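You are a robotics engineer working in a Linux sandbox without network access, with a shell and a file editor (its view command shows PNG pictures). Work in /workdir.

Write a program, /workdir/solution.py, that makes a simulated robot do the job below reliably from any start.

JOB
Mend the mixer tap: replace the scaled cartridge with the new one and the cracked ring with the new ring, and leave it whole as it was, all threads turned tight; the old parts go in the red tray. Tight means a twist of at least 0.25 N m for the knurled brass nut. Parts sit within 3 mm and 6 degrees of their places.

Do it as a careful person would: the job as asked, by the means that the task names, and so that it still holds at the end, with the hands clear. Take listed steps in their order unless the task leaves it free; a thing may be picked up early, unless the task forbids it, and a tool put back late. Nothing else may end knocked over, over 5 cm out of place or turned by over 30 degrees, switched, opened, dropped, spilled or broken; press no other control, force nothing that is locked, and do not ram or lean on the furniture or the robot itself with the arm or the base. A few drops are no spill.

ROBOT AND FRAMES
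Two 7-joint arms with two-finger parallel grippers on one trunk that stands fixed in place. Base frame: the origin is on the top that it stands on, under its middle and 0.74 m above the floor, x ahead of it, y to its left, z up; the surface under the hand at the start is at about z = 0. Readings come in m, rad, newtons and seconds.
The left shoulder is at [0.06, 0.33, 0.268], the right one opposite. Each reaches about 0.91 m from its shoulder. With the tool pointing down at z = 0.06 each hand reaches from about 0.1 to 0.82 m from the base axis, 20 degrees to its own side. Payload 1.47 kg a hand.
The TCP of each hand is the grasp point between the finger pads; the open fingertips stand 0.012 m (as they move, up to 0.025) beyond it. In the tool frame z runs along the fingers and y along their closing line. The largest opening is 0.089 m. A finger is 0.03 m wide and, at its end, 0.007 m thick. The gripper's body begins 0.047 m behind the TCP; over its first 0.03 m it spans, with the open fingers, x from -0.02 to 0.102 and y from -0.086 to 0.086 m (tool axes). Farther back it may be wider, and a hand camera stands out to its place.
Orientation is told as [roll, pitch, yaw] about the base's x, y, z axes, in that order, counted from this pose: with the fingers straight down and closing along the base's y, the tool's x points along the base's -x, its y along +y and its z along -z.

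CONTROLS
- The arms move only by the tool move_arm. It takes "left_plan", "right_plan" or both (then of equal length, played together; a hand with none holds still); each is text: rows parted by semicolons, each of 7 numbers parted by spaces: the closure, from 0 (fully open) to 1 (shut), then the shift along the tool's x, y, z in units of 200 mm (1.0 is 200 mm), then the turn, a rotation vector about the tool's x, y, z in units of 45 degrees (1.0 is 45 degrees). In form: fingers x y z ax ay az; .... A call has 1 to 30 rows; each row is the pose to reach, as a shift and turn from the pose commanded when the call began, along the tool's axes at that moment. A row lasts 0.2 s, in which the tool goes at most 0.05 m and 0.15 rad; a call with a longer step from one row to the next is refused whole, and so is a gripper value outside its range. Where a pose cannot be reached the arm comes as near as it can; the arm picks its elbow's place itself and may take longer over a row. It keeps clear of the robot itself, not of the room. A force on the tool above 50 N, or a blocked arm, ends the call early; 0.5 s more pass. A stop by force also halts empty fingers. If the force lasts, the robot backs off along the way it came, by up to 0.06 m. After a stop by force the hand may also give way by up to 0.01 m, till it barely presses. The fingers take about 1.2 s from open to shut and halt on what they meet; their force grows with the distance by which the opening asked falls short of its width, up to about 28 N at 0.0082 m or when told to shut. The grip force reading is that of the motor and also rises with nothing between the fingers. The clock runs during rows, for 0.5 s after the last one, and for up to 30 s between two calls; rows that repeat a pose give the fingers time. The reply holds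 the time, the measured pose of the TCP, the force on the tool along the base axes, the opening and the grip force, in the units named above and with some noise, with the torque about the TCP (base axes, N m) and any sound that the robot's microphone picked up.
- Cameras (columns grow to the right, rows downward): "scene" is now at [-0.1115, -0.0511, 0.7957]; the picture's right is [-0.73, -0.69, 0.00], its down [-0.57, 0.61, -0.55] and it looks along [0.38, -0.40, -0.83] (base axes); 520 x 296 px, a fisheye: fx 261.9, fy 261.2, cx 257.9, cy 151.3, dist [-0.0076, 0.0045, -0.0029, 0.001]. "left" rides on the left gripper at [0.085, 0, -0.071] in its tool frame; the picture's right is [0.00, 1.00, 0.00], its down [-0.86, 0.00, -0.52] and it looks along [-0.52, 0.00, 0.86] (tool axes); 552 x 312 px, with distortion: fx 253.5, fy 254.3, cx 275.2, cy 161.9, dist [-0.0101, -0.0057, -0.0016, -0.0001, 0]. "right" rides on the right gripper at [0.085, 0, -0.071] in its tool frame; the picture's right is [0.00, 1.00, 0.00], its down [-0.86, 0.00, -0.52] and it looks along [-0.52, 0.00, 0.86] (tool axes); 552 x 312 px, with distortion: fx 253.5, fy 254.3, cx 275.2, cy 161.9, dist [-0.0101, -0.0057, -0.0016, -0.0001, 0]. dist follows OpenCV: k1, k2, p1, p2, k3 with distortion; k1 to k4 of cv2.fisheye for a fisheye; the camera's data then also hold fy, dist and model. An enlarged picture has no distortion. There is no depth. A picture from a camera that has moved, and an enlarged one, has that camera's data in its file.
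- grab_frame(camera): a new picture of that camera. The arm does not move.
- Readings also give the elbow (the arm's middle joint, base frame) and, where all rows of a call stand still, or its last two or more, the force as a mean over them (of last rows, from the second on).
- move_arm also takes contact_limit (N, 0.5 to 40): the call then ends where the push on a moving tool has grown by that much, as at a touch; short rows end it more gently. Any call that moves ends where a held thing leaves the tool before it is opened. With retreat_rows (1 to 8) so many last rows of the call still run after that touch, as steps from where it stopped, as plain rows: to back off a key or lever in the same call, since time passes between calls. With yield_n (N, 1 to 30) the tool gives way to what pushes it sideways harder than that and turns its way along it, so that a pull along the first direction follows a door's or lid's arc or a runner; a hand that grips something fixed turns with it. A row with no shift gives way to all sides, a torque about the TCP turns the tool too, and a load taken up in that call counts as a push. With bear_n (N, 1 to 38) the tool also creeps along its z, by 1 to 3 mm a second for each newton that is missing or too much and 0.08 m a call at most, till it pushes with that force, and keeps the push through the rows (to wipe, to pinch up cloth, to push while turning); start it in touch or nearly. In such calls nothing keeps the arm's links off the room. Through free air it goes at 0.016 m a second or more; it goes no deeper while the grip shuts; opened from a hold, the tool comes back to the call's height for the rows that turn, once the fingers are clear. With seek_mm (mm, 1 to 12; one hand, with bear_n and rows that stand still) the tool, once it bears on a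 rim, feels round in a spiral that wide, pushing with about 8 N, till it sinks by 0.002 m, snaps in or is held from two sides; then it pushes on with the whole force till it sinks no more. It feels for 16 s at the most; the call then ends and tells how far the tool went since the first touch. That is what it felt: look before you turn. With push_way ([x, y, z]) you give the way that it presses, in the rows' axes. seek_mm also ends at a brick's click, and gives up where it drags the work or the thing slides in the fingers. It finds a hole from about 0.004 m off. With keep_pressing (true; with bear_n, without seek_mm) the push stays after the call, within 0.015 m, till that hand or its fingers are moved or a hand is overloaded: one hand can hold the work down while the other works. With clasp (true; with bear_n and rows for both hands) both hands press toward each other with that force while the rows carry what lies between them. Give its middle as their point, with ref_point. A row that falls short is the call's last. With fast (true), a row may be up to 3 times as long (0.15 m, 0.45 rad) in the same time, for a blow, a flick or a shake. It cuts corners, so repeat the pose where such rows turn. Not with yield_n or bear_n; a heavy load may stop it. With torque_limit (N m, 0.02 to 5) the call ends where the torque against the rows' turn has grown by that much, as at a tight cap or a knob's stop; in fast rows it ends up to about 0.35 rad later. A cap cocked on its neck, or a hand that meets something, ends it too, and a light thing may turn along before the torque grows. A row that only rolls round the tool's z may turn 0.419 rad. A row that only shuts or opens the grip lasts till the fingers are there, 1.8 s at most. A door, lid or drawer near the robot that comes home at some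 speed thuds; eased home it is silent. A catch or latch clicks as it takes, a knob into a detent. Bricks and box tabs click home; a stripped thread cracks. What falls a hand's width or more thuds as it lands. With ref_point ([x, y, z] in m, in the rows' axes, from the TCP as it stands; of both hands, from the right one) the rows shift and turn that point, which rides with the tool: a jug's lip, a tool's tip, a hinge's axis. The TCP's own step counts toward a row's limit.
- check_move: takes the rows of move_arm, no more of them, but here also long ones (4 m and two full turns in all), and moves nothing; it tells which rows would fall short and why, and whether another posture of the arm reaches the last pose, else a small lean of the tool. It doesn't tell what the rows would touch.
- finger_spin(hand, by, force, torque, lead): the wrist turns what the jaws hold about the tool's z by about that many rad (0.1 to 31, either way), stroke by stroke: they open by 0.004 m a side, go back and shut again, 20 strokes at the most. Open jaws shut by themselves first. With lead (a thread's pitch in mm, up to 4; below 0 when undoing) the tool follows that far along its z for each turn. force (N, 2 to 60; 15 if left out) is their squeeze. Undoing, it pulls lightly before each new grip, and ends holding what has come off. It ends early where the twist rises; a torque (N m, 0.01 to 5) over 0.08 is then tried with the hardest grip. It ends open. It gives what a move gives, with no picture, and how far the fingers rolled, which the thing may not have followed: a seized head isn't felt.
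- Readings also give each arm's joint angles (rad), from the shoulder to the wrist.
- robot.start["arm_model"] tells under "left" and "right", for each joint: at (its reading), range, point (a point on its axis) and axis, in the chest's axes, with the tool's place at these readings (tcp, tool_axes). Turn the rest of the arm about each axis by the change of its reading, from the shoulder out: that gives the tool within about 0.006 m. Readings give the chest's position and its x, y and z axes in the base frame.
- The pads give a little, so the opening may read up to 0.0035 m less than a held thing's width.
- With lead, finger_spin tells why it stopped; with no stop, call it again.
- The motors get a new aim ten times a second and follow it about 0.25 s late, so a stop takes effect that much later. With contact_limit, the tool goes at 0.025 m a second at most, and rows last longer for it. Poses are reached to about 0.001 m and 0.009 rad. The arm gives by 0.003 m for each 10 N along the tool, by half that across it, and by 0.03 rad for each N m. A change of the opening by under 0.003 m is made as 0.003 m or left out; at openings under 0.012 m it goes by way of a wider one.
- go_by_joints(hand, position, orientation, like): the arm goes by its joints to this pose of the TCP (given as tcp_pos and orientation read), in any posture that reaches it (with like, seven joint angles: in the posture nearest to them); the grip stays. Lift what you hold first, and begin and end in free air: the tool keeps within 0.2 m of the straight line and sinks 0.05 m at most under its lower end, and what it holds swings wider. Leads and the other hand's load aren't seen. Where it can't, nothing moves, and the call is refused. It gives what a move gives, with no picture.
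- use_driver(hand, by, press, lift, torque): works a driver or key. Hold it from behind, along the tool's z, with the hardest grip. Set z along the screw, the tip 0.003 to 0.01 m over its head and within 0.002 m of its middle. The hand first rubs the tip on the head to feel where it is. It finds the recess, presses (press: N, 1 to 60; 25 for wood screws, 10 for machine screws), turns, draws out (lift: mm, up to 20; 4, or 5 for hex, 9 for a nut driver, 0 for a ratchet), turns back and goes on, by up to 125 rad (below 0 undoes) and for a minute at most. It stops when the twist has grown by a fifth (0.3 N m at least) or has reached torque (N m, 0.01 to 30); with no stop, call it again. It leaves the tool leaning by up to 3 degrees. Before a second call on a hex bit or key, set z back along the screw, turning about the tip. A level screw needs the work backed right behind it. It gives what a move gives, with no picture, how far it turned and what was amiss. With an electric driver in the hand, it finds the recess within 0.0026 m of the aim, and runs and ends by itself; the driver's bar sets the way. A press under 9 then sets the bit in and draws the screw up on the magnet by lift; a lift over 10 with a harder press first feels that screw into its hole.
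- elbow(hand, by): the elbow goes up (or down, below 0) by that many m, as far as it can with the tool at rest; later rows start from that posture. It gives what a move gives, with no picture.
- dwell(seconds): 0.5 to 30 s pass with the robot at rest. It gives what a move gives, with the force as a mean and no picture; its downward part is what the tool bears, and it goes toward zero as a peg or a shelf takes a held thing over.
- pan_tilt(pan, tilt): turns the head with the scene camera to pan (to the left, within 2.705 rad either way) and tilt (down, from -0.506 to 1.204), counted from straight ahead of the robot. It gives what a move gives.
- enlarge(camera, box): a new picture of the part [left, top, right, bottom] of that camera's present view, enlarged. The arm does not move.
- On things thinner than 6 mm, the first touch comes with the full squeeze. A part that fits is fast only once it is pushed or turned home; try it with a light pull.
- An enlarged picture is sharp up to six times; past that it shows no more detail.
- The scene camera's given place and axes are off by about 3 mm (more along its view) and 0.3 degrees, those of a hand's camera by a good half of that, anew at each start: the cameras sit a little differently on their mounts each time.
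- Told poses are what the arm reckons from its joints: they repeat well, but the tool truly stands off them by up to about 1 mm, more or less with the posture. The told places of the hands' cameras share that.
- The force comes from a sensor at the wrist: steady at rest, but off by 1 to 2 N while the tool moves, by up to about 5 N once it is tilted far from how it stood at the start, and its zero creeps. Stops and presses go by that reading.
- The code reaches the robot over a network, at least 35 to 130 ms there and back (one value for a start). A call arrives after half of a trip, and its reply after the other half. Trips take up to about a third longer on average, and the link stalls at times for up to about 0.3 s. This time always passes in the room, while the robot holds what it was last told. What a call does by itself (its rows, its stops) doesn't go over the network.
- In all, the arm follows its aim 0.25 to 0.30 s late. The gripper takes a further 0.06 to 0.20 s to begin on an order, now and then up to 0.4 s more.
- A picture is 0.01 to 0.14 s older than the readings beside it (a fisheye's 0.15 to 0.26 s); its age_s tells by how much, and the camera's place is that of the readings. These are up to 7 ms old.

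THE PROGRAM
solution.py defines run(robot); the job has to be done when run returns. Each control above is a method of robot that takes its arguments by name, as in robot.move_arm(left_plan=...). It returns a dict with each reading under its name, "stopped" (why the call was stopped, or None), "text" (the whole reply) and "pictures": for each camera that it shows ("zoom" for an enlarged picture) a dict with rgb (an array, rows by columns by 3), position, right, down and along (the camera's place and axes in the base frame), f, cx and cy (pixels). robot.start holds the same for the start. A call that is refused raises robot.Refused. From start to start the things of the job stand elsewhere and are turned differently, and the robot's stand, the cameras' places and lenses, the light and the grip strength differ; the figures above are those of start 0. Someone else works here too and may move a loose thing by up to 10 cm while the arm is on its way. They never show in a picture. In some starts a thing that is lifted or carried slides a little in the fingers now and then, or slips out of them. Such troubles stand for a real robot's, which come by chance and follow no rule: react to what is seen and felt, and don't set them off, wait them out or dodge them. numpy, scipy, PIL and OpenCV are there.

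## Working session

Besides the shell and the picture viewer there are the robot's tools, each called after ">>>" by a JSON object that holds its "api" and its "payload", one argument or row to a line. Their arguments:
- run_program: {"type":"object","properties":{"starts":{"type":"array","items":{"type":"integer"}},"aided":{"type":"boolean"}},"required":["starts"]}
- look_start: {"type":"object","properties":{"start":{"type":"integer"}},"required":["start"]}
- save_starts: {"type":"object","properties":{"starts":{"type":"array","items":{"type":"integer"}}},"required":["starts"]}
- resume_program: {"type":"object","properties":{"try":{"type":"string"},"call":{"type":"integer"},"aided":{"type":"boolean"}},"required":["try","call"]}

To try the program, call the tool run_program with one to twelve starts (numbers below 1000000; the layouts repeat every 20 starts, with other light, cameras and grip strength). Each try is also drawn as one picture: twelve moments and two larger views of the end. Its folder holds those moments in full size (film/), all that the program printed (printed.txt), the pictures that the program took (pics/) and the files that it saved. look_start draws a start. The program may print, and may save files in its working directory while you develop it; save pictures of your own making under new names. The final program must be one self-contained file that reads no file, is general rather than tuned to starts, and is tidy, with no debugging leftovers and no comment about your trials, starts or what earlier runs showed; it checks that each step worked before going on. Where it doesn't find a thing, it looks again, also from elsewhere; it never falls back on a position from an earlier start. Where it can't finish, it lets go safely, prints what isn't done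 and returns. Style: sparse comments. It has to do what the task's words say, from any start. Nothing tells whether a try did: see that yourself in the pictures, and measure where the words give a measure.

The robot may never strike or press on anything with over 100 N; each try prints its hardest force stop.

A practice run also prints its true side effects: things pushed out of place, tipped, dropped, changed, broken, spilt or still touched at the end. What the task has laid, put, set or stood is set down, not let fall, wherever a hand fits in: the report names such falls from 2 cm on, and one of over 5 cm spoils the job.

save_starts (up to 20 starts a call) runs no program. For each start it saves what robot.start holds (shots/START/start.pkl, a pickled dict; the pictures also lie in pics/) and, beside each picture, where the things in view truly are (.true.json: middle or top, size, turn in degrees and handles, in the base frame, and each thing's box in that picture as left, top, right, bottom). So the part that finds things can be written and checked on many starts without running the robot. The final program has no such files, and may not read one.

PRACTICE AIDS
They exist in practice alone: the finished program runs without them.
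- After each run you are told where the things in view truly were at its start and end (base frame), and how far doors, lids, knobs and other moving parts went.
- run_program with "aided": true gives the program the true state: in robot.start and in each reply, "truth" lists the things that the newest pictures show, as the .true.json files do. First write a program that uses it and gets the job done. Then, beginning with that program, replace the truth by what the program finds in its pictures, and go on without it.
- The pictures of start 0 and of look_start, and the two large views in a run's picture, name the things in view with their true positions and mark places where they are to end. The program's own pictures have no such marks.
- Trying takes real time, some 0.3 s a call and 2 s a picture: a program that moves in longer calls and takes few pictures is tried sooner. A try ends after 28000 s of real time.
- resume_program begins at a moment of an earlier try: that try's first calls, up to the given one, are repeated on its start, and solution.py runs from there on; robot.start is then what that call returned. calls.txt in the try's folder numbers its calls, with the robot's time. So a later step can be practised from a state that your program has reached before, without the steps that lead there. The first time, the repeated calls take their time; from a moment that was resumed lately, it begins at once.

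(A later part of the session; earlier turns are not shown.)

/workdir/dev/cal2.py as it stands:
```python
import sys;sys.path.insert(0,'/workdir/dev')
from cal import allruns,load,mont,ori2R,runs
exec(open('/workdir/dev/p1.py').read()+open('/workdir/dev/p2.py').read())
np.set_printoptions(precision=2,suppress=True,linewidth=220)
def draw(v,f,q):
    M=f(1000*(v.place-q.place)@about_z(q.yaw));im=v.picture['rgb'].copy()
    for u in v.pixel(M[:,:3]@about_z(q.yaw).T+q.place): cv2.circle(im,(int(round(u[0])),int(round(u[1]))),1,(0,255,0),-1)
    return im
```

```bash
cd /workdir && cat dev/p4.py && cat dev/spy.py
```

```text
# ---------------------------------------------------------------- the job

@dataclass(eq=False)
class Part:
    name: str
    outline: Callable
    radius: float
    height: float
    width: float            # where the fingers take it
    hold: float             # the TCP's height over its foot in the grip
    crown: float            # where fingertips meet it from above, over its foot
    seat: float             # its foot's height in the tap ...
    entry: float            # ... where it may first meet the tap
    guided: float           # ... and from where the tap guides it
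    push: float = 0.0       # the force that the grip can push it on with, if it is a push fit
    sides: int = 0          # how many ways the fingers can take it; 0 if round
    handle: tuple = ()
    pose: Pose = None       # where it stands when loose; a score of 0 means somewhere near there
    proud: float = 0.0      # how far over its seat it stands when in the tap

    @property
    def footprint(self):
        return [(0, self.radius), *self.handle]

    @property
    def opening(self):
        return self.width + (0.016 if self.height < 0.01 else 0.022)


def cartridge(name):
    return Part(name, cartridge_outline, 0.019, 0.066, 0.009, 0.071, 0.066, 0.078, 0.107, 0.102, 30, 4)


def ring(name):
    return Part(name, ring_outline, 0.017, 0.008, 0.034, 0.026, 0.008, 0.112, 0.122, 0.116)


ALL_YAWS = np.arange(24) * PI / 12
LOOKOUTS = ((0.42, 0.22, -0.36), (0.24, 0.14, -0.22), (0.33, 0.4, -0.55), (0.35, 0.1, -0.2))
COLLAR = 0.107
STEM = 0.144
HOVER = 0.115
CLEAR = 0.17
FINGERTIP = 0.025
TIGHT = 0.5


class Job:
    def __init__(self, robot):
        self.arms = Arm(robot, "left"), Arm(robot, "right")
        self.lever = Part("lever", lever_outline, 0.019, 0.028, 0.038, 0.028, 0.0215, 0.133, STEM, 0.141, 15, 2,
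                          ((0.035, 0.012), (0.055, 0.012), (0.078, 0.012)))
        self.cover = Part("cover", cover_outline, 0.027, 0.036, 0.054, 0.032, 0.036, 0.095, 0.124, 0.105, 8)
        self.nut = Part("nut", nut_outline, 0.023, 0.026, 0.046, 0.028, 0.026, 0.098, 0.12, 0.108)
        self.old_ring, self.new_ring = ring("cracked ring"), ring("new ring")
        self.old_cartridge, self.new_cartridge = cartridge("scaled cartridge"), cartridge("new cartridge")
        self.stack = [self.old_cartridge, self.old_ring, self.nut, self.cover, self.lever]
        self.parts = self.stack + [self.new_cartridge, self.new_ring]
        self.arm = self.table = self.held = self.grip = self.bias = None

    @property
    def tap(self):
        return self.table.tap

    def in_tap(self, part):
        return Pose(np.r_[self.tap.xy, part.seat + part.proud], self.tap.yaw)

    def summit(self):
        return max([COLLAR] + [part.seat + part.proud + part.height for part in self.stack])

    # ---- getting about

    def survey(self):
        """Looks straight down from both hands till the tap and the trays are found."""
        views, lever = [], None
        for arm in self.arms:
            arm.go_to_height(0.43, rest=0)
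        for k, (x, left, right) in enumerate(LOOKOUTS):
            for arm, y in zip(self.arms, (left, right)):
                arm.go([x, y, 0.43], yaw=PI, pitch=0.545)
                views.append(arm.frame())
                lever = lever or self.spot_lever(arm, views[-1], self.lever.seat)
            if k and lever:
                self.table = Table(views, Pose(np.r_[lever.xy, 0], lever.yaw))
                if self.table.red_tray and self.table.parts_tray:
                    return
        if not (lever and self.table.red_tray):
            raise Trouble("the tap or the red tray is not in sight")

    def heights(self, xy=None, but=None):
        at_tap = xy is not None and np.linalg.norm(xy - self.tap.xy) < 0.02
        return self.table.heights([part for part in self.parts if part.pose and part.pose.score and part is not but],
                                  0.097 if at_tap else self.summit())

    def merit(self, xy, z, gap, yaws, but=None):
        """How well the hand fits in at each of the yaws; below 0 where it does not."""
        clear = room(self.heights(xy, but), hand_discs(z, gap), xy[None], yaws)[:, 0]
        ease = self.arm.ease(xy, yaws)
        turn = np.abs([self.arm.winding(xy, yaw) for yaw in yaws])
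        return np.minimum(clear, 0.025) + 0.004 * np.minimum(ease, 1.2) - (ease < 0.35) - 0.0003 * turn

    def best_yaw(self, xy, z, gap, but=None):
        return ALL_YAWS[self.merit(xy, z, gap, ALL_YAWS, but).argmax()]

    def open_air(self, xy):
        """The nearest place that the hand can cruise to: within reach, and in front of the leaflet."""
        arm, leaflet = self.arm, self.table.leaflet
        xy = arm.shoulder + (xy - arm.shoulder) * np.clip(1, 0.21 / arm.distance(xy), 0.65 / arm.distance(xy))
        return xy - max(0, local(leaflet, xy)[0]) * unit(leaflet.yaw) if leaflet else xy

    def travel(self, xy, z, yaw, gap=None):
        """Goes over the things on the table, round the arm's own post."""
        arm = self.arm
        here = arm.place[:2]
        if np.linalg.norm(xy - here) < 0.055 and abs(arm.winding(xy, yaw)) < 0.3:
            level = max(z, arm.place[2])
            arm.go([*here, level], [*xy, level], [*xy, z], yaw=yaw, gap=gap, rest=2)
            return
        a, b = self.open_air(here), self.open_air(xy)
        share = np.clip((arm.shoulder - a) @ (b - a) / ((b - a) @ (b - a) + 1e-9), 0, 1)
        level = max(CRUISE, self.summit() + 0.035)
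        if arm.place[2] < level - 0.002:
            arm.go([*here, max(arm.place[2], CLEAR)], [*a, level], rest=0)
        level = max(level, arm.place[2])
        arm.go([*a, level], [*self.open_air(a + share * (b - a)), level], [*b, level], yaw=yaw, gap=gap, rest=0)
        arm.go([*b, max(z, CRUISE)], [*xy, max(z, CLEAR)], [*xy, z], yaw=yaw, rest=2)

    def withdraw(self, arm):
        xy, z = arm.place[:2], arm.place[2]
        inward = arm.shoulder + min(0.6, arm.distance(xy)) * unit(arm.azimuth(xy))
        if z < 0.33:
            arm.go([*xy, max(z, CRUISE)], [*inward, 0.33], rest=0)
        arm.go([0.3, 0.52 * arm.side, 0.42], yaw=PI)

    def use_arm_for(self, *places):
        """Keeps the arm at work if it reaches the places with ease, else takes the nearer."""
        def stretch(arm):
            return max(arm.distance(xy) for xy in (self.tap.xy, *places))

        arm = self.arm if self.arm and stretch(self.arm) < 0.65 else min(self.arms, key=stretch)
        if arm is not self.arm:
            self.withdraw(next(other for other in self.arms if other is not arm))
            self.arm = arm
        if not arm.calibrated:
            self.calibrate()

    # ---- seeing and feeling

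    def spot_lever(self, arm, view, z):
        for strength, xy in dot_hints(view, z + DOTS, 3):
            guess = Pose(np.r_[xy, z])
            near = strength > 0.1 and arm.close_up(guess.place, 0.03, 0.03)
            pose = near and find_dots(near, guess, 0.03)
            if pose:
                return pose
        return None

    def measure(self, part, guess, reach, view=None):
        """The part's pose from a close-up, if it stands within `reach` of the guess; None is the bare tap."""
        radius, height = (part.radius, part.height) if part else (0.019, 0)
        view = view or self.arm.close_up(guess.place, radius + reach + 0.003, height)
        if view is None:
            return None
        if part is self.lever:
            return find_dots(view, guess, reach + 0.01)
        outline = collar_outline if not part else stem_outline if part.sides and part in self.stack else part.outline
        pose = fit(view, outline, guess, (reach, reach, 0), 0.15 if not part or part.sides else 0)
        return pose if pose.score > 0.11 + 4 * reach else None

    def tap_top(self):
        """The tap's topmost part and its pose; None stands for the collar."""
        if self.stack:
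            return self.stack[-1], self.in_tap(self.stack[-1])
        return None, Pose(np.r_[self.tap.xy, COLLAR], self.tap.yaw)

    def sight_plate(self, reach):
        """Finds the tap by its base plate; it may have been turned or pushed."""
        middle = self.tap.xy + 0.04 * unit(self.tap.yaw)
        yaw = self.best_yaw(middle, 0.25, FULL_GAP)
        self.travel(self.open_air(middle + 0.03 * unit(yaw)), 0.25, yaw, None if self.held else FULL_GAP)
        pose = fit(self.arm.frame(), plate_outline, self.tap, (reach, reach, 0), 0.5, step=0.003)
        if pose.score > 0.16:
            self.table.tap = pose

    def sight_tap(self, yaw):
        """Hovers by the tap, so that nothing held hides it, and finds its topmost part anew."""
        held = self.held
        z = self.summit() + (held.hold + 0.024 if held else 0.04)
        aside = np.array([0.03, 0.04 * bool(held.handle)] if held else [0, 0])
        for turn, reach in ((0, 0.007), (0, 0.02), (1.2, 0.01)):
            yaw += turn * np.sign(wrap(yaw - self.arm.azimuth(self.tap.xy)))
            if turn:
                self.sight_plate(0.11)
            self.travel(self.tap.xy + turned(aside, yaw), z, yaw, None if held else FULL_GAP)
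            top, guess = self.tap_top()
            pose = self.measure(top, guess, reach)
            if pose:
                keyed = not top or top is self.lever and not top.proud
                self.table.tap = Pose(np.r_[pose.xy, 0], pose.yaw if keyed else self.tap.yaw)
                return Pose(pose.place, pose.yaw if top and top.proud else self.tap.yaw, pose.score)
        raise Miss("the tap does not look as it should")

    def calibrate(self):
        """Finds the camera's true mounting from views of the tap all round."""
        arm, sights = self.arm, []
        top, guess = self.tap_top()
        level = guess.place[2] + (DOTS if top is self.lever else top.crown if top else 0)
        turns = [0.6, 1.9, 3.2, 4.5, 5.7]
        if abs(arm.winding(self.tap.xy, arm.azimuth(self.tap.xy) + turns[0])) > PI:
            turns.reverse()
        for turn, z in zip(turns, (0.235, 0.2, 0.235, 0.2, 0.2)):
            self.travel(self.tap.xy, z, arm.azimuth(self.tap.xy) + turn, FULL_GAP)
            view = arm.close_up(np.r_[self.tap.xy, level - 0.026], 0.042, 0.03)
            pose = self.measure(top, guess, 0.012, view)
            if pose:
                sights.append((view.picture, view.pixel([*pose.xy, level])))
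        if len(sights) < 3:
            raise Miss("the tap cannot be seen well enough")

        def misfit(x):
            misses = [View(picture, x[:6]).point(pixel, level) - x[6:] for picture, pixel in sights]
            return np.r_[np.ravel(misses) / 0.0002, x[:3] / 0.002, x[3:6] / 0.003]

        x = least_squares(misfit, np.r_[arm.fix, self.tap.xy], x_scale=0.001).x
        arm.fix, arm.calibrated = x[:6], True
        self.table.tap = Pose(np.r_[x[6:], 0], self.tap.yaw)

    def feel_for(self, part, force=0, margin=0.012):
        """Finds by a touch from above, or a push of that force, whether and how high the part sits in the tap."""
        arm = self.arm
        seated = part.seat + part.crown + FINGERTIP
        near = np.linalg.norm(arm.place[:2] - self.tap.xy) < 0.02
        self.travel(self.tap.xy, seated + margin, arm.yaw if near else self.best_yaw(self.tap.xy, seated, 0))
        arm.set_gap(0 if part.sides else 0.024)
        if arm.touch_down(seated - 0.005) and force and arm.tcp[2] > seated - 0.003:
            arm.go(rest=8, bear_n=force, yield_n=3)
        proud = arm.tcp[2] - seated
        arm.rise(0.02)
        if proud < -0.003:
            return False
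        part.pose, part.proud = None, proud if proud > 0.002 else 0.0
        self.stack.append(part)
        return True

    def search(self, part):
        """Looks for a loose part round about where it was, from several sides."""
        arm, middle = self.arm, part.pose.xy
        for k in range(8):
            yaw = arm.azimuth(middle) + (PI, PI / 2, -PI / 2, 0.6)[k % 4]
            xy = middle + 0.18 * (k // 4) * unit(yaw)
            self.travel(self.open_air(xy), 0.235, arm.azimuth(xy) + wrap(yaw - arm.azimuth(middle)), FULL_GAP)
            for guess in self.candidates(part, xy):
                part.pose = self.confirm(part, guess) or part.pose
                if part.pose.score:
                    return True
        return False

    def candidates(self, part, xy):
        arm, view = self.arm, self.arm.frame()
        if part is self.lever:
            pose = self.spot_lever(arm, view, 0)
            return [pose] if pose else []
        places = xy + grid(steps(0.16, 0.0015), steps(0.16, 0.0015)).reshape(-1, 2)
        for known in [self.tap] + [other.pose for other in self.parts if other.pose and other.pose.score]:
            places = places[np.linalg.norm(places - known.xy, axis=1) > 0.025]
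        places = np.c_[places, self.table.floor(places)]
        draw = barrel_outline if part.sides else part.outline
        field = cv2.GaussianBlur(view.edges(), (0, 0), 0.8)
        scores = support(view, field, draw(1000 * (view.place - [*xy, 0])), 0, places)
        found = []
        for _, place in peaks(scores, places, 4, 0.02):
            near = arm.close_up(place, part.radius + 0.01, part.height)
            found += [fit(near, draw, Pose(place), (0.006, 0.006, 0))] if near else []
        return sorted((pose for pose in found if pose.score > 0.2), key=lambda pose: -pose.score)[:2]

    def confirm(self, part, guess):
        """Looks at a candidate from nearer, the new cartridge from straight above for its lug."""
        arm, yaw = self.arm, self.arm.yaw
        if part is not self.new_cartridge:
            self.travel(self.open_air(guess.xy), CRUISE, yaw)
            if part.sides == 4:
                return fit(arm.close_up(guess.place, 0.03, 0.07), cartridge_outline, guess, (0.003, 0.003, 0), PI / 4)
            return self.measure(part, guess, 0.015)
        self.travel(self.open_air(guess.xy + 0.085 * unit(yaw)), CRUISE, yaw)
        view = arm.close_up(guess.place, part.radius + 0.008, part.height)
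        pose = fit(view, shoulder_outline, guess, (0.004, 0.004, 0))
        pose.yaw = lug_yaw(view, pose.place)
        return None if pose.yaw is None else pose

    def recover(self, part):
        """Finds a part that is not where it was: on the table, or fallen back into the tap."""
        self.use_arm_for(part.pose.xy)
        near = np.linalg.norm(part.pose.xy - self.tap.xy) < 0.07
        if not (near and self.feel_for(part, margin=0.06) or self.search(part)):
            raise Trouble(f"the {part.name} is not to be found")

    # ---- handling

    def grasp_yaw(self, part, pose):
        z = pose.place[2] + part.hold
        if not part.sides:
            return self.best_yaw(pose.xy, z, part.opening, part)
        turns = np.arange(part.sides) * 2 * PI / part.sides
        merit = self.merit(pose.xy, z, part.opening, pose.yaw + turns, part)
        if part not in self.stack:
            merit += self.merit(self.tap.xy, part.seat + part.hold, part.opening, self.tap.yaw + turns)
        if part is self.new_cartridge:
            merit[1::2] += 0.01
        return pose.yaw + turns[merit.argmax()]

    def pick(self, part, *then):
        """Takes the part from the tap or the table, with an arm that also reaches where it goes then."""
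        if part.pose and not part.pose.score:
            self.recover(part)
        pose = part.pose or self.in_tap(part)
        self.use_arm_for(pose.xy, *then)
        arm, yaw = self.arm, self.grasp_yaw(part, pose)
        if part in self.stack:
            pose = self.sight_tap(yaw)
        else:
            self.travel(pose.xy, HOVER, yaw, part.opening)
            pose = self.measure(part, pose, 0.008)
        if pose and part.sides:
            yaw = pose.yaw + whole(yaw - pose.yaw, part.sides)
        if not (pose and self.reach_round(part, pose, yaw)):
            if part.pose:
                part.pose = Pose(part.pose.place)
            raise Miss(f"the {part.name} is not where it was")
        if part is self.nut and part in self.stack:
            self.unscrew()
        else:
            arm.set_gap(0)
        if abs(arm.gap - part.width) > 0.004:
            arm.set_gap(part.opening)
            raise Miss(f"the fingers did not get the {part.name}")
        arm.closure, arm.load = 1.0, part.width
        self.held, part.pose = part, None
        if part in self.stack:
            self.pull_off()

    def reach_round(self, part, pose, yaw):
        """Lowers the open fingers round the part and notes how it stands between them."""
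        arm = self.arm
        above = pose.place[2] + part.height + 0.035
        self.travel(pose.xy, above, yaw, part.opening)
        if np.linalg.norm(arm.tcp[:2] - pose.xy) > 0.0006:
            arm.aim([*pose.xy, above], yaw)
        if arm.touch_down(pose.place[2] + part.hold, 6):
            return False
        view = arm.close_up(pose.place, part.radius + 0.006, part.height)
        pose = self.measure(part, pose, 0.003, view)
        if pose:
            frame = about_z(yaw_of(arm.axes))
            turn = whole(pose.yaw - yaw, 4) if part.sides == 4 else wrap(pose.yaw - yaw_of(arm.axes))
            self.grip = Pose((pose.place - arm.tcp) @ frame * [1, 0, 1], turn)
            free = pose if part in self.stack else fit(view, part.outline, pose, (0.003, 0.003, 0.003), step=0.0003)
            self.bias = (free.place - pose.place) @ frame
        return bool(pose)

    def unscrew(self):
        for _ in range(4):
            if "come off" in self.arm.spin(by=-30, lead=-2, force=25):
                return

    def pull_off(self):
        """Pulls the held part out of the tap, gently enough that the tap stays standing."""
        arm, part = self.arm, self.held
        start, weight = arm.tcp[2], 2.5
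        self.stack = [other for other in self.stack if other is not part]
        for _ in range(25):
            arm.go(arm.place + [0, 0, 0.002], rest=0)
            risen = arm.tcp[2] - start
            if risen > 0.003 and arm.push > -weight:
                part.proud = 0.0
                return
            if risen > 0.008 and arm.push < -22:
                break
        arm.go_to_height(start, step=0.003)
        self.let_go()
        self.stack.append(part)
        raise Miss(f"the {part.name} does not come off")

    def check_grip(self):
        """Measures how the held part sits in the fingers now; it may have slid."""
        arm, part, grip = self.arm, self.held, self.grip
        yaw = yaw_of(arm.axes)
        guess = Pose(arm.tcp + about_z(yaw) @ grip.place, yaw + grip.yaw)
        view = arm.close_up(guess.place - [0, 0, 0.014], part.radius + 0.006, part.height + 0.02)
        pose = fit(view, part.outline, guess, (0.002, 0.002, 0), 0.25 if part.handle else 0)
        slid = fit(view, part.outline, Pose(guess.place - [0, 0, 0.006], pose.yaw), (0.004, 0.004, 0.012))
        slid.place = slid.place - about_z(yaw) @ self.bias
        if abs(slid.place[2] - guess.place[2]) > 0.0012 and slid.score > 1.1 * pose.score:
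            pose = slid
        if pose.score > 0.12:
            self.grip = Pose((pose.place - arm.tcp) @ about_z(yaw), wrap(pose.yaw - yaw))

    def foot(self):
        return self.arm.tcp + about_z(self.arm.yaw) @ self.grip.place

    def let_go(self):
        self.arm.set_gap(self.held.opening)
        self.held = None

    def set_down(self, xy, yaw):
        arm, part = self.arm, self.held
        floor = self.table.floor(xy)
        self.travel(xy, floor + part.hold + 0.028, yaw)
        self.check_grip()
        arm.touch_down(floor - self.grip.place[2] - 0.005, 3)
        guess = Pose(np.r_[self.foot()[:2], floor], yaw + self.grip.yaw)
        self.let_go()
        part.pose = guess
        arm.go_to_height(HOVER, rest=2)
        part.pose = self.measure(part, guess, 0.005) or guess
        if not part.pose.score:
            raise Miss(f"the {part.name} does not stand where it was put")

    def park(self):
        """Stands the held part on a free place near the tap."""
        arm, part = self.arm, self.held
        places = CELLS[::3, ::3].reshape(-1, 2)
        places = places[(np.abs(arm.distance(places) - 0.42) < 0.17) & (places[:, 0] > 0.1)]
        if self.table.leaflet:
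            places = places[local(self.table.leaflet, places)[:, 0] < -0.03]
        height = np.maximum(self.heights(), 0.025 * (self.table.taken | (self.table.floor(CELLS) > 0)))
        ahead = np.cos(self.grip.yaw)
        discs = hand_discs(part.hold, part.opening) + [(a * ahead, 0, r, 0) for a, r in part.footprint]
        yaws = ALL_YAWS[::2]
        merit = np.minimum(room(height, discs, places, yaws), 0.022)
        merit -= 0.03 * np.linalg.norm(places - self.tap.xy, axis=1)
        merit -= (arm.ease(places, yaws[:, None]) < 0.8) + 0.0007 * np.abs(
            [arm.winding(places, yaw) for yaw in yaws])
        i, j = np.unravel_index(merit.argmax(), merit.shape)
        self.set_down(places[j], yaws[i])
        if part is self.new_cartridge:
            part.pose.score = 0.0

    def offer(self):
        """Lowers the held part into the tap till the tap guides it."""
        arm, part = self.arm, self.held
        yaw = self.best_yaw(self.tap.xy, part.seat + part.hold, part.opening)
        for _ in range(2):
            self.sight_tap(self.tap.yaw - self.grip.yaw if part.sides else yaw)
            self.check_grip()
            yaw = self.tap.yaw - self.grip.yaw if part.sides else yaw
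            xy, hang = self.tap.xy - turned(self.grip.xy, yaw), -self.grip.place[2]
            self.travel(xy, arm.place[2], yaw)
            arm.aim([*xy, max(part.entry, self.summit()) + 0.005 + hang], yaw)
            arm.touch_down(part.seat + hang - 0.001)
            if self.foot()[2] > part.guided:
                self.check_grip()
            stuck = np.inf
            while part.guided < self.foot()[2] < stuck - 0.002:
                stuck = self.foot()[2]
                arm.go(rest=1, bear_n=9, seek_mm=3)
            if self.foot()[2] <= part.guided:
                self.table.tap = Pose(np.r_[self.foot()[:2], 0], self.tap.yaw)
                return
        raise Miss(f"the {part.name} does not go in")

    def push_in(self):
        arm, part = self.arm, self.held
        yaw = arm.yaw
        arm.go(rest=12, bear_n=part.push, yield_n=3)
        for turn in (0.06, -0.06, 0.12, -0.12) if part is self.new_cartridge else ():
            if self.foot()[2] > part.seat + 0.003:
                arm.go(arm.place, yaw=yaw + turn, rest=6, bear_n=part.push, yield_n=3)

    def screw_on(self):
        """Runs the nut down and turns it on till the wrist feels that it is tight."""
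        arm, nut = self.arm, self.nut
        for _ in range(4):
            if arm.spin(by=30, lead=2, force=25, torque=0.1):
                break
        yaw = arm.azimuth(arm.place) + 3.5
        arm.go(arm.place, yaw=yaw, gap=nut.opening, rest=2)
        pose = self.measure(nut, self.in_tap(nut), 0.007)
        if not pose:
            return False
        self.table.tap = Pose(pose.place * [1, 1, 0], self.tap.yaw)
        arm.aim(pose.place + [0, 0, nut.hold], yaw)
        slack, twists = arm.twist, []
        arm.set_gap(0)
        while len(twists) < 40 and sum(twist > 0.36 for twist in twists) < 6 and max(twists, default=0) < TIGHT:
            arm.go(arm.place, yaw=arm.yaw - 0.025)
            twists.append(arm.twist - slack)
        return max(twists) > 0.33

    # ---- the steps

    def find_spare(self, part):
        tray = self.table.parts_tray
        part.pose = Pose(tray.place if tray else 2 * self.tap.place - self.table.red_tray.place)
        self.recover(part)

    def put_aside(self, part):
        self.pick(part)
        self.park()

    def discard(self, part):
        tray = self.table.red_tray
        self.pick(part, tray.xy)
        arm = self.arm
        way = unit(tray.yaw) * np.sign(unit(tray.yaw) @ (arm.shoulder - tray.xy))
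        xy = tray.xy + (0.042 if part.sides else -0.005) * way
        self.set_down(xy, self.best_yaw(xy, TRAY_FLOOR + part.hold, part.opening))
        self.travel(self.open_air(tray.xy - 0.03 * unit(arm.yaw)), 0.235, arm.yaw, FULL_GAP)
        tray = self.table.red_tray = find_tray(from_above([arm.frame()], redness, 0.02), 0.6) or tray
        if outside(tray, part.pose.xy, TRAY) > -part.radius:
            raise Miss(f"the {part.name} is not in the red tray")

    def fit_on(self, part):
        if part in self.stack:
            self.put_aside(part)
        if part.sides:
            self.sight_plate(0.006)
        self.pick(part)
        self.offer()
        tight = part is not self.nut or self.screw_on()
        if part.push:
            self.push_in()
        self.let_go()
        part.pose = Pose(self.tap.place)
        if not self.feel_for(part, 38 if part.push else 0, part.guided - part.seat + 0.005) or part.proud or not tight:
            raise Miss(f"the {part.name} is not home")

    def persist(self, step, part):
        for tries_left in range(6, -1, -1):
            try:
                if self.held:
                    self.pull_off()
                    self.park()
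                return step(part)
            except Miss as miss:
                if isinstance(miss, Slipped):
                    self.held.pose, self.held = Pose(self.arm.place * [1, 1, 0]), None
                    self.arm.set_gap(part.opening)
                if not tries_left:
                    raise

    def work(self):
        self.survey()
        for step, parts in ((self.find_spare, (self.new_cartridge, self.new_ring)),
                            (self.put_aside, (self.lever, self.cover, self.nut)),
                            (self.discard, (self.old_ring, self.old_cartridge)),
                            (self.fit_on, (self.new_cartridge, self.new_ring, self.nut, self.cover, self.lever))):
            for part in parts:
                self.persist(step, part)
        self.sight_tap(self.arm.yaw)
        self.withdraw(self.arm)


import pickle, time, traceback, sys
class Spy:
    def __init__(s, robot):
        s._r=robot;s.start=robot.start;s.Refused=robot.Refused;s.T={};s.data=[];s.n=0;s.last=robot.start;s.job=None
        s.f=open('log.txt','w');s.note(robot.start,'start',{})
    def log(s,*a): print(*a,file=s.f,flush=True)
    def where(s):
        f=sys._getframe();o=[]
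        while f:
            if isinstance(f.f_locals.get('self'),Job) and f.f_code.co_name not in('work','persist'):
                p=f.f_locals.get('part');o.append(f.f_code.co_name+(':'+p.name.replace(' ','_') if isinstance(p,Part) and not any(':' in x for x in o) else ''))
            f=f.f_back
        return '/'.join(o[::-1])
    def note(s,r,call,kw):
        w=s.where()
        if 't' in r and call!='start':
            s.last=r
            h=kw.get('hand') or ('left' if 'left_plan' in kw else 'right')
            ex=[l[:150] for l in r['text'].split('\n') if not l.startswith(('left_','right_','t:','chest','head')) and 'joints allow' not in l]
            o={k:v for k,v in kw.items() if not k.endswith('plan') and k!='hand'}
            s.log(s.n,r['t'],w,h[0],call if call!='move_arm' else '',o or '',r[h+'_tcp_pos'],r[h+'_orientation'],'F',r[h+'_contact_force'],'M',r[h+'_moment'],'g',r[h+'_finger_gap'],round(r[h+'_finger_force']),*ex)
        for t in r.get('truth',[]):
            n=t['name']
            if n in s.T and 'centre' in t and n!='red towel':
                if np.linalg.norm(np.array(t['centre'])-s.T[n]['centre'])>.0015 or abs(t['yaw']-s.T[n]['yaw'])>1 or t['tilt']!=s.T[n]['tilt']: s.log('      TRUTH',n,t['centre'],t['yaw'],t['tilt'],t['foot_top_z'])
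                else: continue
            s.T[n]=t
        for k,p in r.get('pictures',{}).items():
            q=dict(p);q['rgb']=cv2.imencode('.png',p['rgb'])[1]
            if call!='start': s.log(s.n,'pic',len(s.data),w,k)
            s.data.append(dict(tag=w,cam=k,pic=q,n=s.n,truth={**s.T,**{t['name']:t for t in r.get('truth',[])}},fix=s.job.arm.fix if s.job and s.job.arm else np.zeros(6),hand=kw.get('camera'),read={a:b for a,b in s.last.items() if a not in('pictures','truth','text','arm_model')}))
    def __getattr__(s,name):
        def f(**kw):
            r=getattr(s._r,name)(**kw);s.n+=1;s.note(r,name,kw);return r
        return f
def fmt(p): return 'None' if not isinstance(p,Pose) else '(%.1f %.1f %.1f y%.1f s%.2f)'%(*(p.place*1e3),np.degrees(wrap(p.yaw)),p.score)
def run(robot):
    S=Spy(robot);t0=time.time();job=S.job=Job(S);g=globals()
    def logged(name):
        f=g[name]
        def h(view,*a,**k):
            r=f(view,*a,**k)
            guess=[x for x in a if isinstance(x,Pose)][0]
            S.log('      ',name,getattr(a[0],'__name__',''),fmt(guess),'->',fmt(r))
            for d in S.data[-3:]:
                if d['pic']['position'] is view.picture['position'] and r: d.setdefault('fits',[]).append((getattr(a[0],'__name__','lever_outline'),r.place,r.yaw,r.score))
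            return r
        g[name]=h
    logged('fit');logged('find_dots')
    def ini(self,*a):
        Exception.__init__(self,*a);S.log('      RAISE',type(self).__name__,*a,S.where());getattr(Trouble,'quiet',0) or print(S.n,type(self).__name__,*a)
    Trouble.__init__=ini
    if 'tweak' in g: tweak(job,S)
    try: job.work();print('finished')
    except Exception: print(traceback.format_exc()[-160:]);S.log(traceback.format_exc())
    finally:
        pickle.dump(S.data,open('data.pkl','wb'));print('real',int(time.time()-t0),'sim',S.last['t'],'calls',S.n)
        for a in job.arms: S.log('fix',a.hand,np.round(a.fix*1e3,1))
```

```bash
cd /workdir && cat dev/dropper.py dev/t3.py dev/lg dev/landed.py dev/drift.py; cat /tmp/c.py; ls runs/019_start32 runs/019_start33
```

```text
NAMES={'lever':'chrome lever','cover':'chrome cover','nut':'knurled brass nut'}
class Dropper:
    """opens the fingers after a given number of carrying rows and reports it like a slip"""
    def __init__(s,job,S):
        s.job=job;s.S=S;s.left=None;s.r=S._r;S._r=s;s.start=s.r.start;s.Refused=s.r.Refused
    def __getattr__(s,n): return getattr(s.r,n)
    def move_arm(s,**kw):
        job=s.job;key=[k for k in kw if k.endswith('plan')][0]
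        if s.left is None or not job.held or not job.arm.load or len(kw)>1 or 'pull_off' in s.S.where(): return s.r.move_arm(**kw)
        rows=kw[key].split(';')
        if len(rows)<=s.left: s.left-=len(rows);return s.r.move_arm(**kw)
        k=s.left;s.left=None
        rows=(rows+[rows[-1]]*3)[:min(30,k+3)]
        c='%.4f '%max(0,1-(job.held.width+0.014)/FULL_GAP)
        rows=[r if i<k-1 else c+r.split(' ',1)[1] for i,r in enumerate(rows)]
        s.r.move_arm(**{key:';'.join(rows)})
        r=dict(s.r.move_arm(**{key:c+'0 0 0 0 0 0;'+c+'0 0 0 0 0 0'}));r['stopped']='the held thing left the tool';s.S.log('      TESTDROP',job.held.name,k)
        return r
def seed_of(S): return int(S.start['pictures']['left']['rgb'].astype(np.int64).sum())
def tweak(job,S):
    D=Dropper(job,S);rng=np.random.default_rng(seed_of(S))
    def truth(part): return S.T.get(NAMES.get(part.name,part.name))
    def work():
        job.survey()
        for part in (job.new_cartridge,job.new_ring): job.persist(job.find_spare,part)
        for part in (job.new_cartridge,job.new_ring,job.lever,job.cover,job.nut,job.old_ring,job.old_cartridge):
            for k in range(3):
                src='tap' if part in job.stack else 'table'
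                try:
                    job.pick(part);D.left=int(rng.integers(1,13))
                    if src=='tap': job.park()
                    else:
                        job.sight_tap(job.best_yaw(job.tap.xy,0.2,0.05));D.left=None;job.park()
                    D.left=None;continue
                except Slipped: pass
                except Miss:
                    if part in job.stack or job.held: return
                    break
                arm=job.arm;at=arm.tcp;job.held=None;arm.set_gap(FULL_GAP);S.T.pop(NAMES.get(part.name,part.name),None)
                for a in (PI,PI/2,-PI/2):
                    yaw=arm.azimuth(at)+a;job.travel(job.open_air(at[:2]),0.235,yaw,FULL_GAP);arm.frame();t=truth(part)
                    if t:
                        arm.close_up(np.r_[t['centre'][:2],t['foot_top_z'][0]],0.06 if part is job.lever else 0.04,0.04);break
                else: S.grab_frame(camera='scene');t=truth(part)
                if not t: print(part.name,src,'unseen');break
                c=np.array(t['centre']);rel=local(job.tap,c[:2])
                line='%s %s at%s z%.0f -> away %.0f tilt %d z %s rel%s'%(part.name,src,np.round(local(job.tap,at[:2])*1e3).astype(int),at[2]*1e3,1e3*np.linalg.norm(c[:2]-at[:2]),t['tilt'],t['foot_top_z'],np.round(rel*1e3).astype(int))
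                S.log('      LANDED',line)
                if t['foot_top_z'][0]>0.06:
                    if np.linalg.norm(rel)<0.045 and t['tilt']<8 and job.feel_for(part,margin=0.06) and src=='tap': continue
                    return
                yaw=np.radians(t['yaw']);xy=c[:2]-(0.0355*unit(yaw) if part is job.lever else 0)
                part.pose=Pose(np.r_[xy,t['foot_top_z'][0]],yaw,1.0)
                if t['tilt']>4 or t['foot_top_z'][0]>0.008: break
    job.work=work
    Trouble.quiet=True
#!/bin/bash
# lg run from to
awk -v a=$2 -v b=$3 '/^[0-9]/{n=$1} n>=a && n<=b' /workdir/runs/$1/log.txt | sed 's/fit_on[:\/]//; s/\[[-.0-9]*, [-.0-9]*, \([-.0-9]*\)\] F/y\1 F/; s/offer\///; s/bring\///; s/, /,/g; s/knurled brass //; s/chrome //; s/stopped in row \([0-9]*\) ([a-z]* hand): the force on the tool changed.*/CONTACT\1/; s/\b0\.\([0-9]\)/.\1/g; s/   */ /g; s/_outline//; s/contact_limit/cl/' | grep -v "^[0-9]* pic" | cut -c1-${4:-190}
import sys;sys.path.insert(0,'/workdir/dev')
from cal2 import *
import re,glob
NAMES={'lever':'chrome lever','cover':'chrome cover','nut':'knurled brass nut'}
def landings(pat):
    out=[]
    for r in sorted(glob.glob('/workdir/runs/%s_*'%pat)):
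        D=load(r.split('/')[-1]);last=None
        for l in open(r+'/log.txt'):
            m=re.match(r'\d+ pic (\d+)\s+(\S*)\s*(\S*)',l)
            if m: last=int(m.group(1))
            if 'LANDED' in l:
                name=re.match(r'\s*LANDED (.*?) (tap|table) at',l).group(1)
                if D[last]['cam']=='zoom': out.append((r[-7:],name,D[last-1],D[last],D[last]['truth'][NAMES.get(name,name)]))
    return out
if __name__=='__main__':
    A=landings('019');A=[a for a in A if a[4]['tilt']>3 or 'ring' in a[1]];A.sort(key=lambda a:a[1])
    ims=[];L=[]
    for r,n,f,z,t in A:
        im=z['pic']['rgb'];k=min(250/im.shape[1],230/im.shape[0]);ims.append(cv2.resize(im,None,fx=k,fy=k,interpolation=cv2.INTER_AREA));L.append('%s %s %d'%(r[-2:],n,t['tilt']))
    mont(ims,6,labels=L);print(len(ims));print(A[0][4])
import sys,re,glob,ast
import numpy as np
for r in sorted(glob.glob('/workdir/runs/%s_*'%sys.argv[1])):
    L=open(r+'/log.txt').read().split('\n');out=[];last='';tw=[];seeks=0;snd=[]
    for l in L:
        if l[:1].isdigit() and ' pic ' not in l:
            last=l.split()[0]+' '+l.split()[2].replace('fit_on','').replace('put_aside','pa')+(' seek' if 'seek_mm' in l else ' bear' if 'bear_n' in l else ' spin' if 'finger_spin' in l else '')
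            seeks+='seek_mm' in l
            if 'screw_on' in l and 'finger_spin' not in l: tw.append(re.search(r'M \[.*?, .*?, (.*?)\]',l).group(1))
            if 'heard' in l: snd.append(l.split()[2].split(':')[1].split('/')[0][:5]+('!' if 'feel_for' in l else '')+':'+l.split('heard:')[1].split()[0])
        if 'TRUTH mixer' in l: out.append(last+' '+''.join(l.split()[4:8]))
    print(r[-7:],'seeks',seeks,'tw',' '.join(tw),'|',' '.join(snd));print('     ',' | '.join(out))
import sys,time;sys.path.insert(0,'/workdir/dev')
from landed import *
PROF=dict(ring=[(11,0),(17,0),(17,8),(11,8)],nut=[(20,0),(23,0),(23,26),(11,26)],cover=[(23.5,0),(27,0),(26.3,31),(9,36)],
 cartridge=[(0,0),(15,0),(15,34),(10,34),(10,44),(5.3,44),(5.3,66),(0,66)],lever=[(5.5,0),(19,0),(19,22),(0,24)])
T=dict(ring=[0],nut=[0,PI/2,PI],cover=[0,PI/2,PI],cartridge=[0,PI/2],lever=[0,PI])
A=landings('019');A.sort(key=lambda a:a[1]);A=A[int(sys.argv[1])::2]
for r,n,f,z,t in A:
    kind=n.split()[-1];v=View(f['pic'],f['fix']);t0=time.time()
    c=np.array(t['centre'][:2]);zf=min([0,.004,.016],key=lambda a:abs(a-t['foot_top_z'][0]))
    if zf==0 and t['foot_top_z'][0]>.05: continue
    aim=v.place[:2]+0.145*unit(bearing(v.axes[:,2]))
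    places=aim+grid(steps(.17,.002),steps(.17,.002)).reshape(-1,2);places=np.c_[places,0*places[:,0]+zf]
    tb=f['truth']['mixer tap body'];ax=np.array(tb['centre'][:2])-.06*unit(np.radians(tb['yaw']));places=places[np.linalg.norm(places[:,:2]-ax,axis=1)>.035];c=c-(0.0355*unit(np.radians(t['yaw'])) if kind=='lever' else 0)
    inreg=np.abs(c-aim).max()<.17
    o=[]
    if not inreg: continue
    for tilt in T[kind]:
        P=scan(v,PROF[kind],tilt,places)
        s=' '.join('%.2f@%d'%(p.score,1e3*np.linalg.norm(p.xy-c)) for p in P)
        near=[p for p in P if np.linalg.norm(p.xy-c)<.05]
        if near:
            q=fit(View(z['pic'],z['fix']),resting(PROF[kind],tilt,kind=='lever'),near[0],(.005,.005,0),PI if kind=='lever' else .25*(tilt==PI/2),step=.0015);vz=View(z['pic'],z['fix']);s+=' => %.2f/%.2f'%(q.score,all_round(vz,cv2.GaussianBlur(vz.edges(),(0,0),1.2)*1.5,resting(PROF[kind],tilt)(1000*(vz.place-q.place)@about_z(q.yaw)),q.yaw,q.place[None])[0])
        o.append('[%d: %s]'%(np.degrees(tilt),s))
    print(r[-2:],n,t['tilt'],'' if inreg else 'OUT',*o,'%.0fs'%(time.time()-t0),flush=True)
runs/019_start32:
calls.txt
data.pkl
film
film.png
log.txt
pics
printed.txt
solution.py

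runs/019_start33:
calls.txt
data.pkl
film
film.png
log.txt
pics
printed.txt
solution.py
```

View /workdir/start0/pics/000_scene.png

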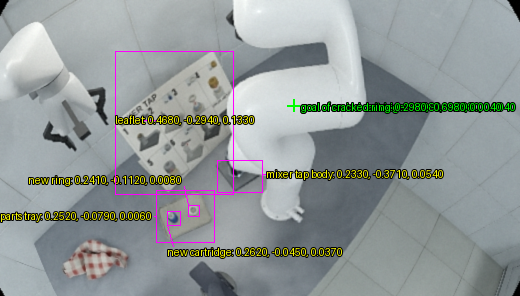

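```bash
cd /workdir && grep -n "nut" runs/019_start32/log.txt | grep -E "finger_spin|RAISE|TRUTH|TESTDROP|LANDED" | cut -c1-420 | sed 's/, /,/g' | head -50
```

```text
237:164 296.1 pick:nut/unscrew l finger_spin {'by': -30,'lead': -2,'force': 25} [0.2457,0.1468,0.1303] [0.002,-0.016,-0.253] F [0.3,0.1,0.2] M [-0.02,0.04,0.0] g 0.068 0 fingers rolled: -16.232 strokes: 6
238:      TRUTH knurled brass nut [0.246,0.147,0.116] 136.0 0 [0.103,0.129]
240:165 359.4 pick:nut/unscrew l finger_spin {'by': -30,'lead': -2,'force': 25} [0.2449,0.1465,0.1326] [0.007,-0.012,-0.242] F [-0.1,-0.4,0.4] M [0.06,-0.03,0.0] g 0.068 0 fingers rolled: -10.472 strokes: 6
241:      TRUTH knurled brass nut [0.245,0.147,0.117] -20.0 0 [0.104,0.13]
243:166 444.5 pick:nut/unscrew l finger_spin {'by': -30,'lead': -2,'force': 25} [0.2434,0.1452,0.1341] [-0.007,-0.002,2.148] F [0.2,0.2,0.9] M [-0.03,0.01,-0.01] g 0.0685 0 fingers rolled: -5.55 strokes: 8
245:      TRUTH knurled brass nut [0.243,0.146,0.117] 30.0 0 [0.104,0.13]
250:167 508.7 pick:nut/unscrew l finger_spin {'by': -30,'lead': -2,'force': 25} [0.2357,0.1437,0.1408] [0.007,-0.005,-0.337] F [0.2,0.0,0.7] M [0.01,0.02,-0.01] g 0.0685 0 fingers rolled: -13.282 strokes: 6
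253:      TRUTH knurled brass nut [0.237,0.143,0.117] 42.0 0 [0.104,0.13]
259:      RAISE Miss the fingers did not get the nut pick:nut
```

```bash
cd /workdir && grep -E "finger_spin|RAISE|TRUTH (knurled|mixer)" runs/016_start10/log.txt | cut -c1-460 | sed 's/, /,/g' | head -60
```

```text
93 194.6 put_aside/pick:nut/unscrew r finger_spin {'by': -30,'lead': -2,'force': 25} [0.3648,-0.2815,0.1323] [-0.01,0.01,0.607] F [-0.1,0.5,0.2] M [-0.08,-0.03,0.01] g 0.0683 0 fingers rolled: -15.533 strokes: 6
      TRUTH knurled brass nut [0.365,-0.281,0.116] 31.0 0 [0.103,0.129]
94 242.2 put_aside/pick:nut/unscrew r finger_spin {'by': -30,'lead': -2,'force': 25} [0.3652,-0.2809,0.1395] [-0.007,0.014,0.611] F [0.4,0.7,-1.0] M [-0.13,0.04,0.01] g 0.0458 28 fingers rolled: -9.425 strokes: 4 stopped: it has come off its thread and is still held
      TRUTH knurled brass nut [0.365,-0.281,0.118] -149.0 0 [0.105,0.131]
      TRUTH knurled brass nut [0.365,-0.281,0.12] -149.0 0 [0.107,0.133]
      TRUTH knurled brass nut [0.365,-0.281,0.122] -149.0 0 [0.109,0.135]
      TRUTH knurled brass nut [0.366,-0.281,0.117] -148.0 0 [0.104,0.13]
      RAISE Slipped it slipped out of the fingers put_aside/park/set_down:nut/travel
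113 350.0 put_aside/pick:nut/unscrew r finger_spin {'by': -30,'lead': -2,'force': 25} [0.3629,-0.28,0.1365] [0.0,0.004,-2.085] F [0.3,0.6,0.2] M [-0.08,0.05,0.01] g 0.0683 0 fingers rolled: -8.465 strokes: 9 stopped: it turns too hard,or the strokes slip,at about 0.68 N m
      TRUTH mixer tap body [0.32,-0.324,0.054] -135.0 0 [0.0,0.107]
      TRUTH knurled brass nut [0.364,-0.28,0.117] -147.0 0 [0.104,0.13]
114 398.5 put_aside/pick:nut/unscrew r finger_spin {'by': -30,'lead': -2,'force': 25} [0.3627,-0.28,0.1378] [-0.004,0.009,-1.939] F [0.1,0.4,0.3] M [-0.05,0.01,0.01] g 0.0689 0 fingers rolled: -2.705 strokes: 6 stopped: it turns too hard,or the strokes slip,at about 0.68 N m
115 461.6 put_aside/pick:nut/unscrew r finger_spin {'by': -30,'lead': -2,'force': 25} [0.3596,-0.2771,0.1445] [0.011,0.002,0.483] F [0.4,0.6,0.2] M [-0.08,0.06,0.01] g 0.0679 0 fingers rolled: -11.886 strokes: 6
      TRUTH mixer tap body [0.32,-0.328,0.054] -126.0 0 [0.0,0.107]
      TRUTH knurled brass nut [0.357,-0.278,0.117] -135.0 0 [0.104,0.13]
116 525.1 put_aside/pick:nut/unscrew r finger_spin {'by': -30,'lead': -2,'force': 25} [0.356,-0.2781,0.1518] [-0.011,0.0,-2.567] F [0.3,0.8,-1.0] M [-0.12,0.04,0.01] g 0.0451 27 fingers rolled: -6.388 strokes: 6 stopped: it has come off its thread and is still held
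      TRUTH knurled brass nut [0.357,-0.277,0.122] 24.0 1 [0.109,0.136]
      TRUTH knurled brass nut [0.357,-0.277,0.124] 24.0 1 [0.11,0.138]
      TRUTH knurled brass nut [0.356,-0.277,0.126] 24.0 1 [0.112,0.14]
      TRUTH knurled brass nut [0.356,-0.278,0.171] 24.0 1 [0.157,0.184]
      TRUTH knurled brass nut [0.397,-0.406,0.171] -128.0 1 [0.157,0.185]
      TRUTH knurled brass nut [0.405,-0.431,0.17] -159.0 1 [0.157,0.184]
      TRUTH knurled brass nut [0.405,-0.433,0.027] -159.0 1 [0.013,0.04]
      TRUTH knurled brass nut [0.405,-0.433,0.013] -159.0 0 [0.0,0.026]
      TRUTH knurled brass nut [0.404,-0.432,0.185] -159.0 0 [0.172,0.198]
      TRUTH knurled brass nut [0.355,-0.247,0.185] -84.0 0 [0.172,0.198]
      TRUTH knurled brass nut [0.356,-0.247,0.181] -84.0 0 [0.168,0.195]
      TRUTH knurled brass nut [0.357,-0.278,0.182] -84.0 0 [0.169,0.195]
      TRUTH knurled brass nut [0.358,-0.277,0.162] -84.0 0 [0.149,0.175]
      TRUTH knurled brass nut [0.358,-0.277,0.12] -82.0 0 [0.107,0.133]
240 772.3 fit_on:nut/screw_on r finger_spin {'by': 30,'lead': 2,'force': 25,'torque': 0.1} [0.3557,-0.277,0.128] [-0.011,-0.003,-0.19] F [0.3,0.6,0.3] M [-0.09,0.04,0.01] g 0.0675 0 fingers rolled: 17.453 strokes: 7
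      TRUTH knurled brass nut [0.357,-0.277,0.112] 0.0 0 [0.099,0.125]
241 799.9 fit_on:nut/screw_on r finger_spin {'by': 30,'lead': 2,'force': 25,'torque': 0.1} [0.3558,-0.2775,0.1272] [-0.005,0.01,0.857] F [0.5,0.6,0.1] M [-0.1,0.06,0.01] g 0.0679 0 fingers rolled: 2.321 strokes: 3 stopped: the twist at the wrist rose to the torque asked for
      TRUTH knurled brass nut [0.357,-0.277,0.111] 180.0 0 [0.098,0.124]
      TRUTH knurled brass nut [0.357,-0.277,0.111] 177.0 0 [0.098,0.124]
      TRUTH knurled brass nut [0.357,-0.277,0.111] 175.0 0 [0.098,0.124]
      TRUTH knurled brass nut [0.357,-0.277,0.111] 173.0 0 [0.098,0.124]
      RAISE Miss the right hand was stopped on its way fit_on/feel_for:cover
      RAISE Miss the lever is not home fit_on:lever
      RAISE Trouble the lever is not to be found fit_on/pick/recover:lever
```

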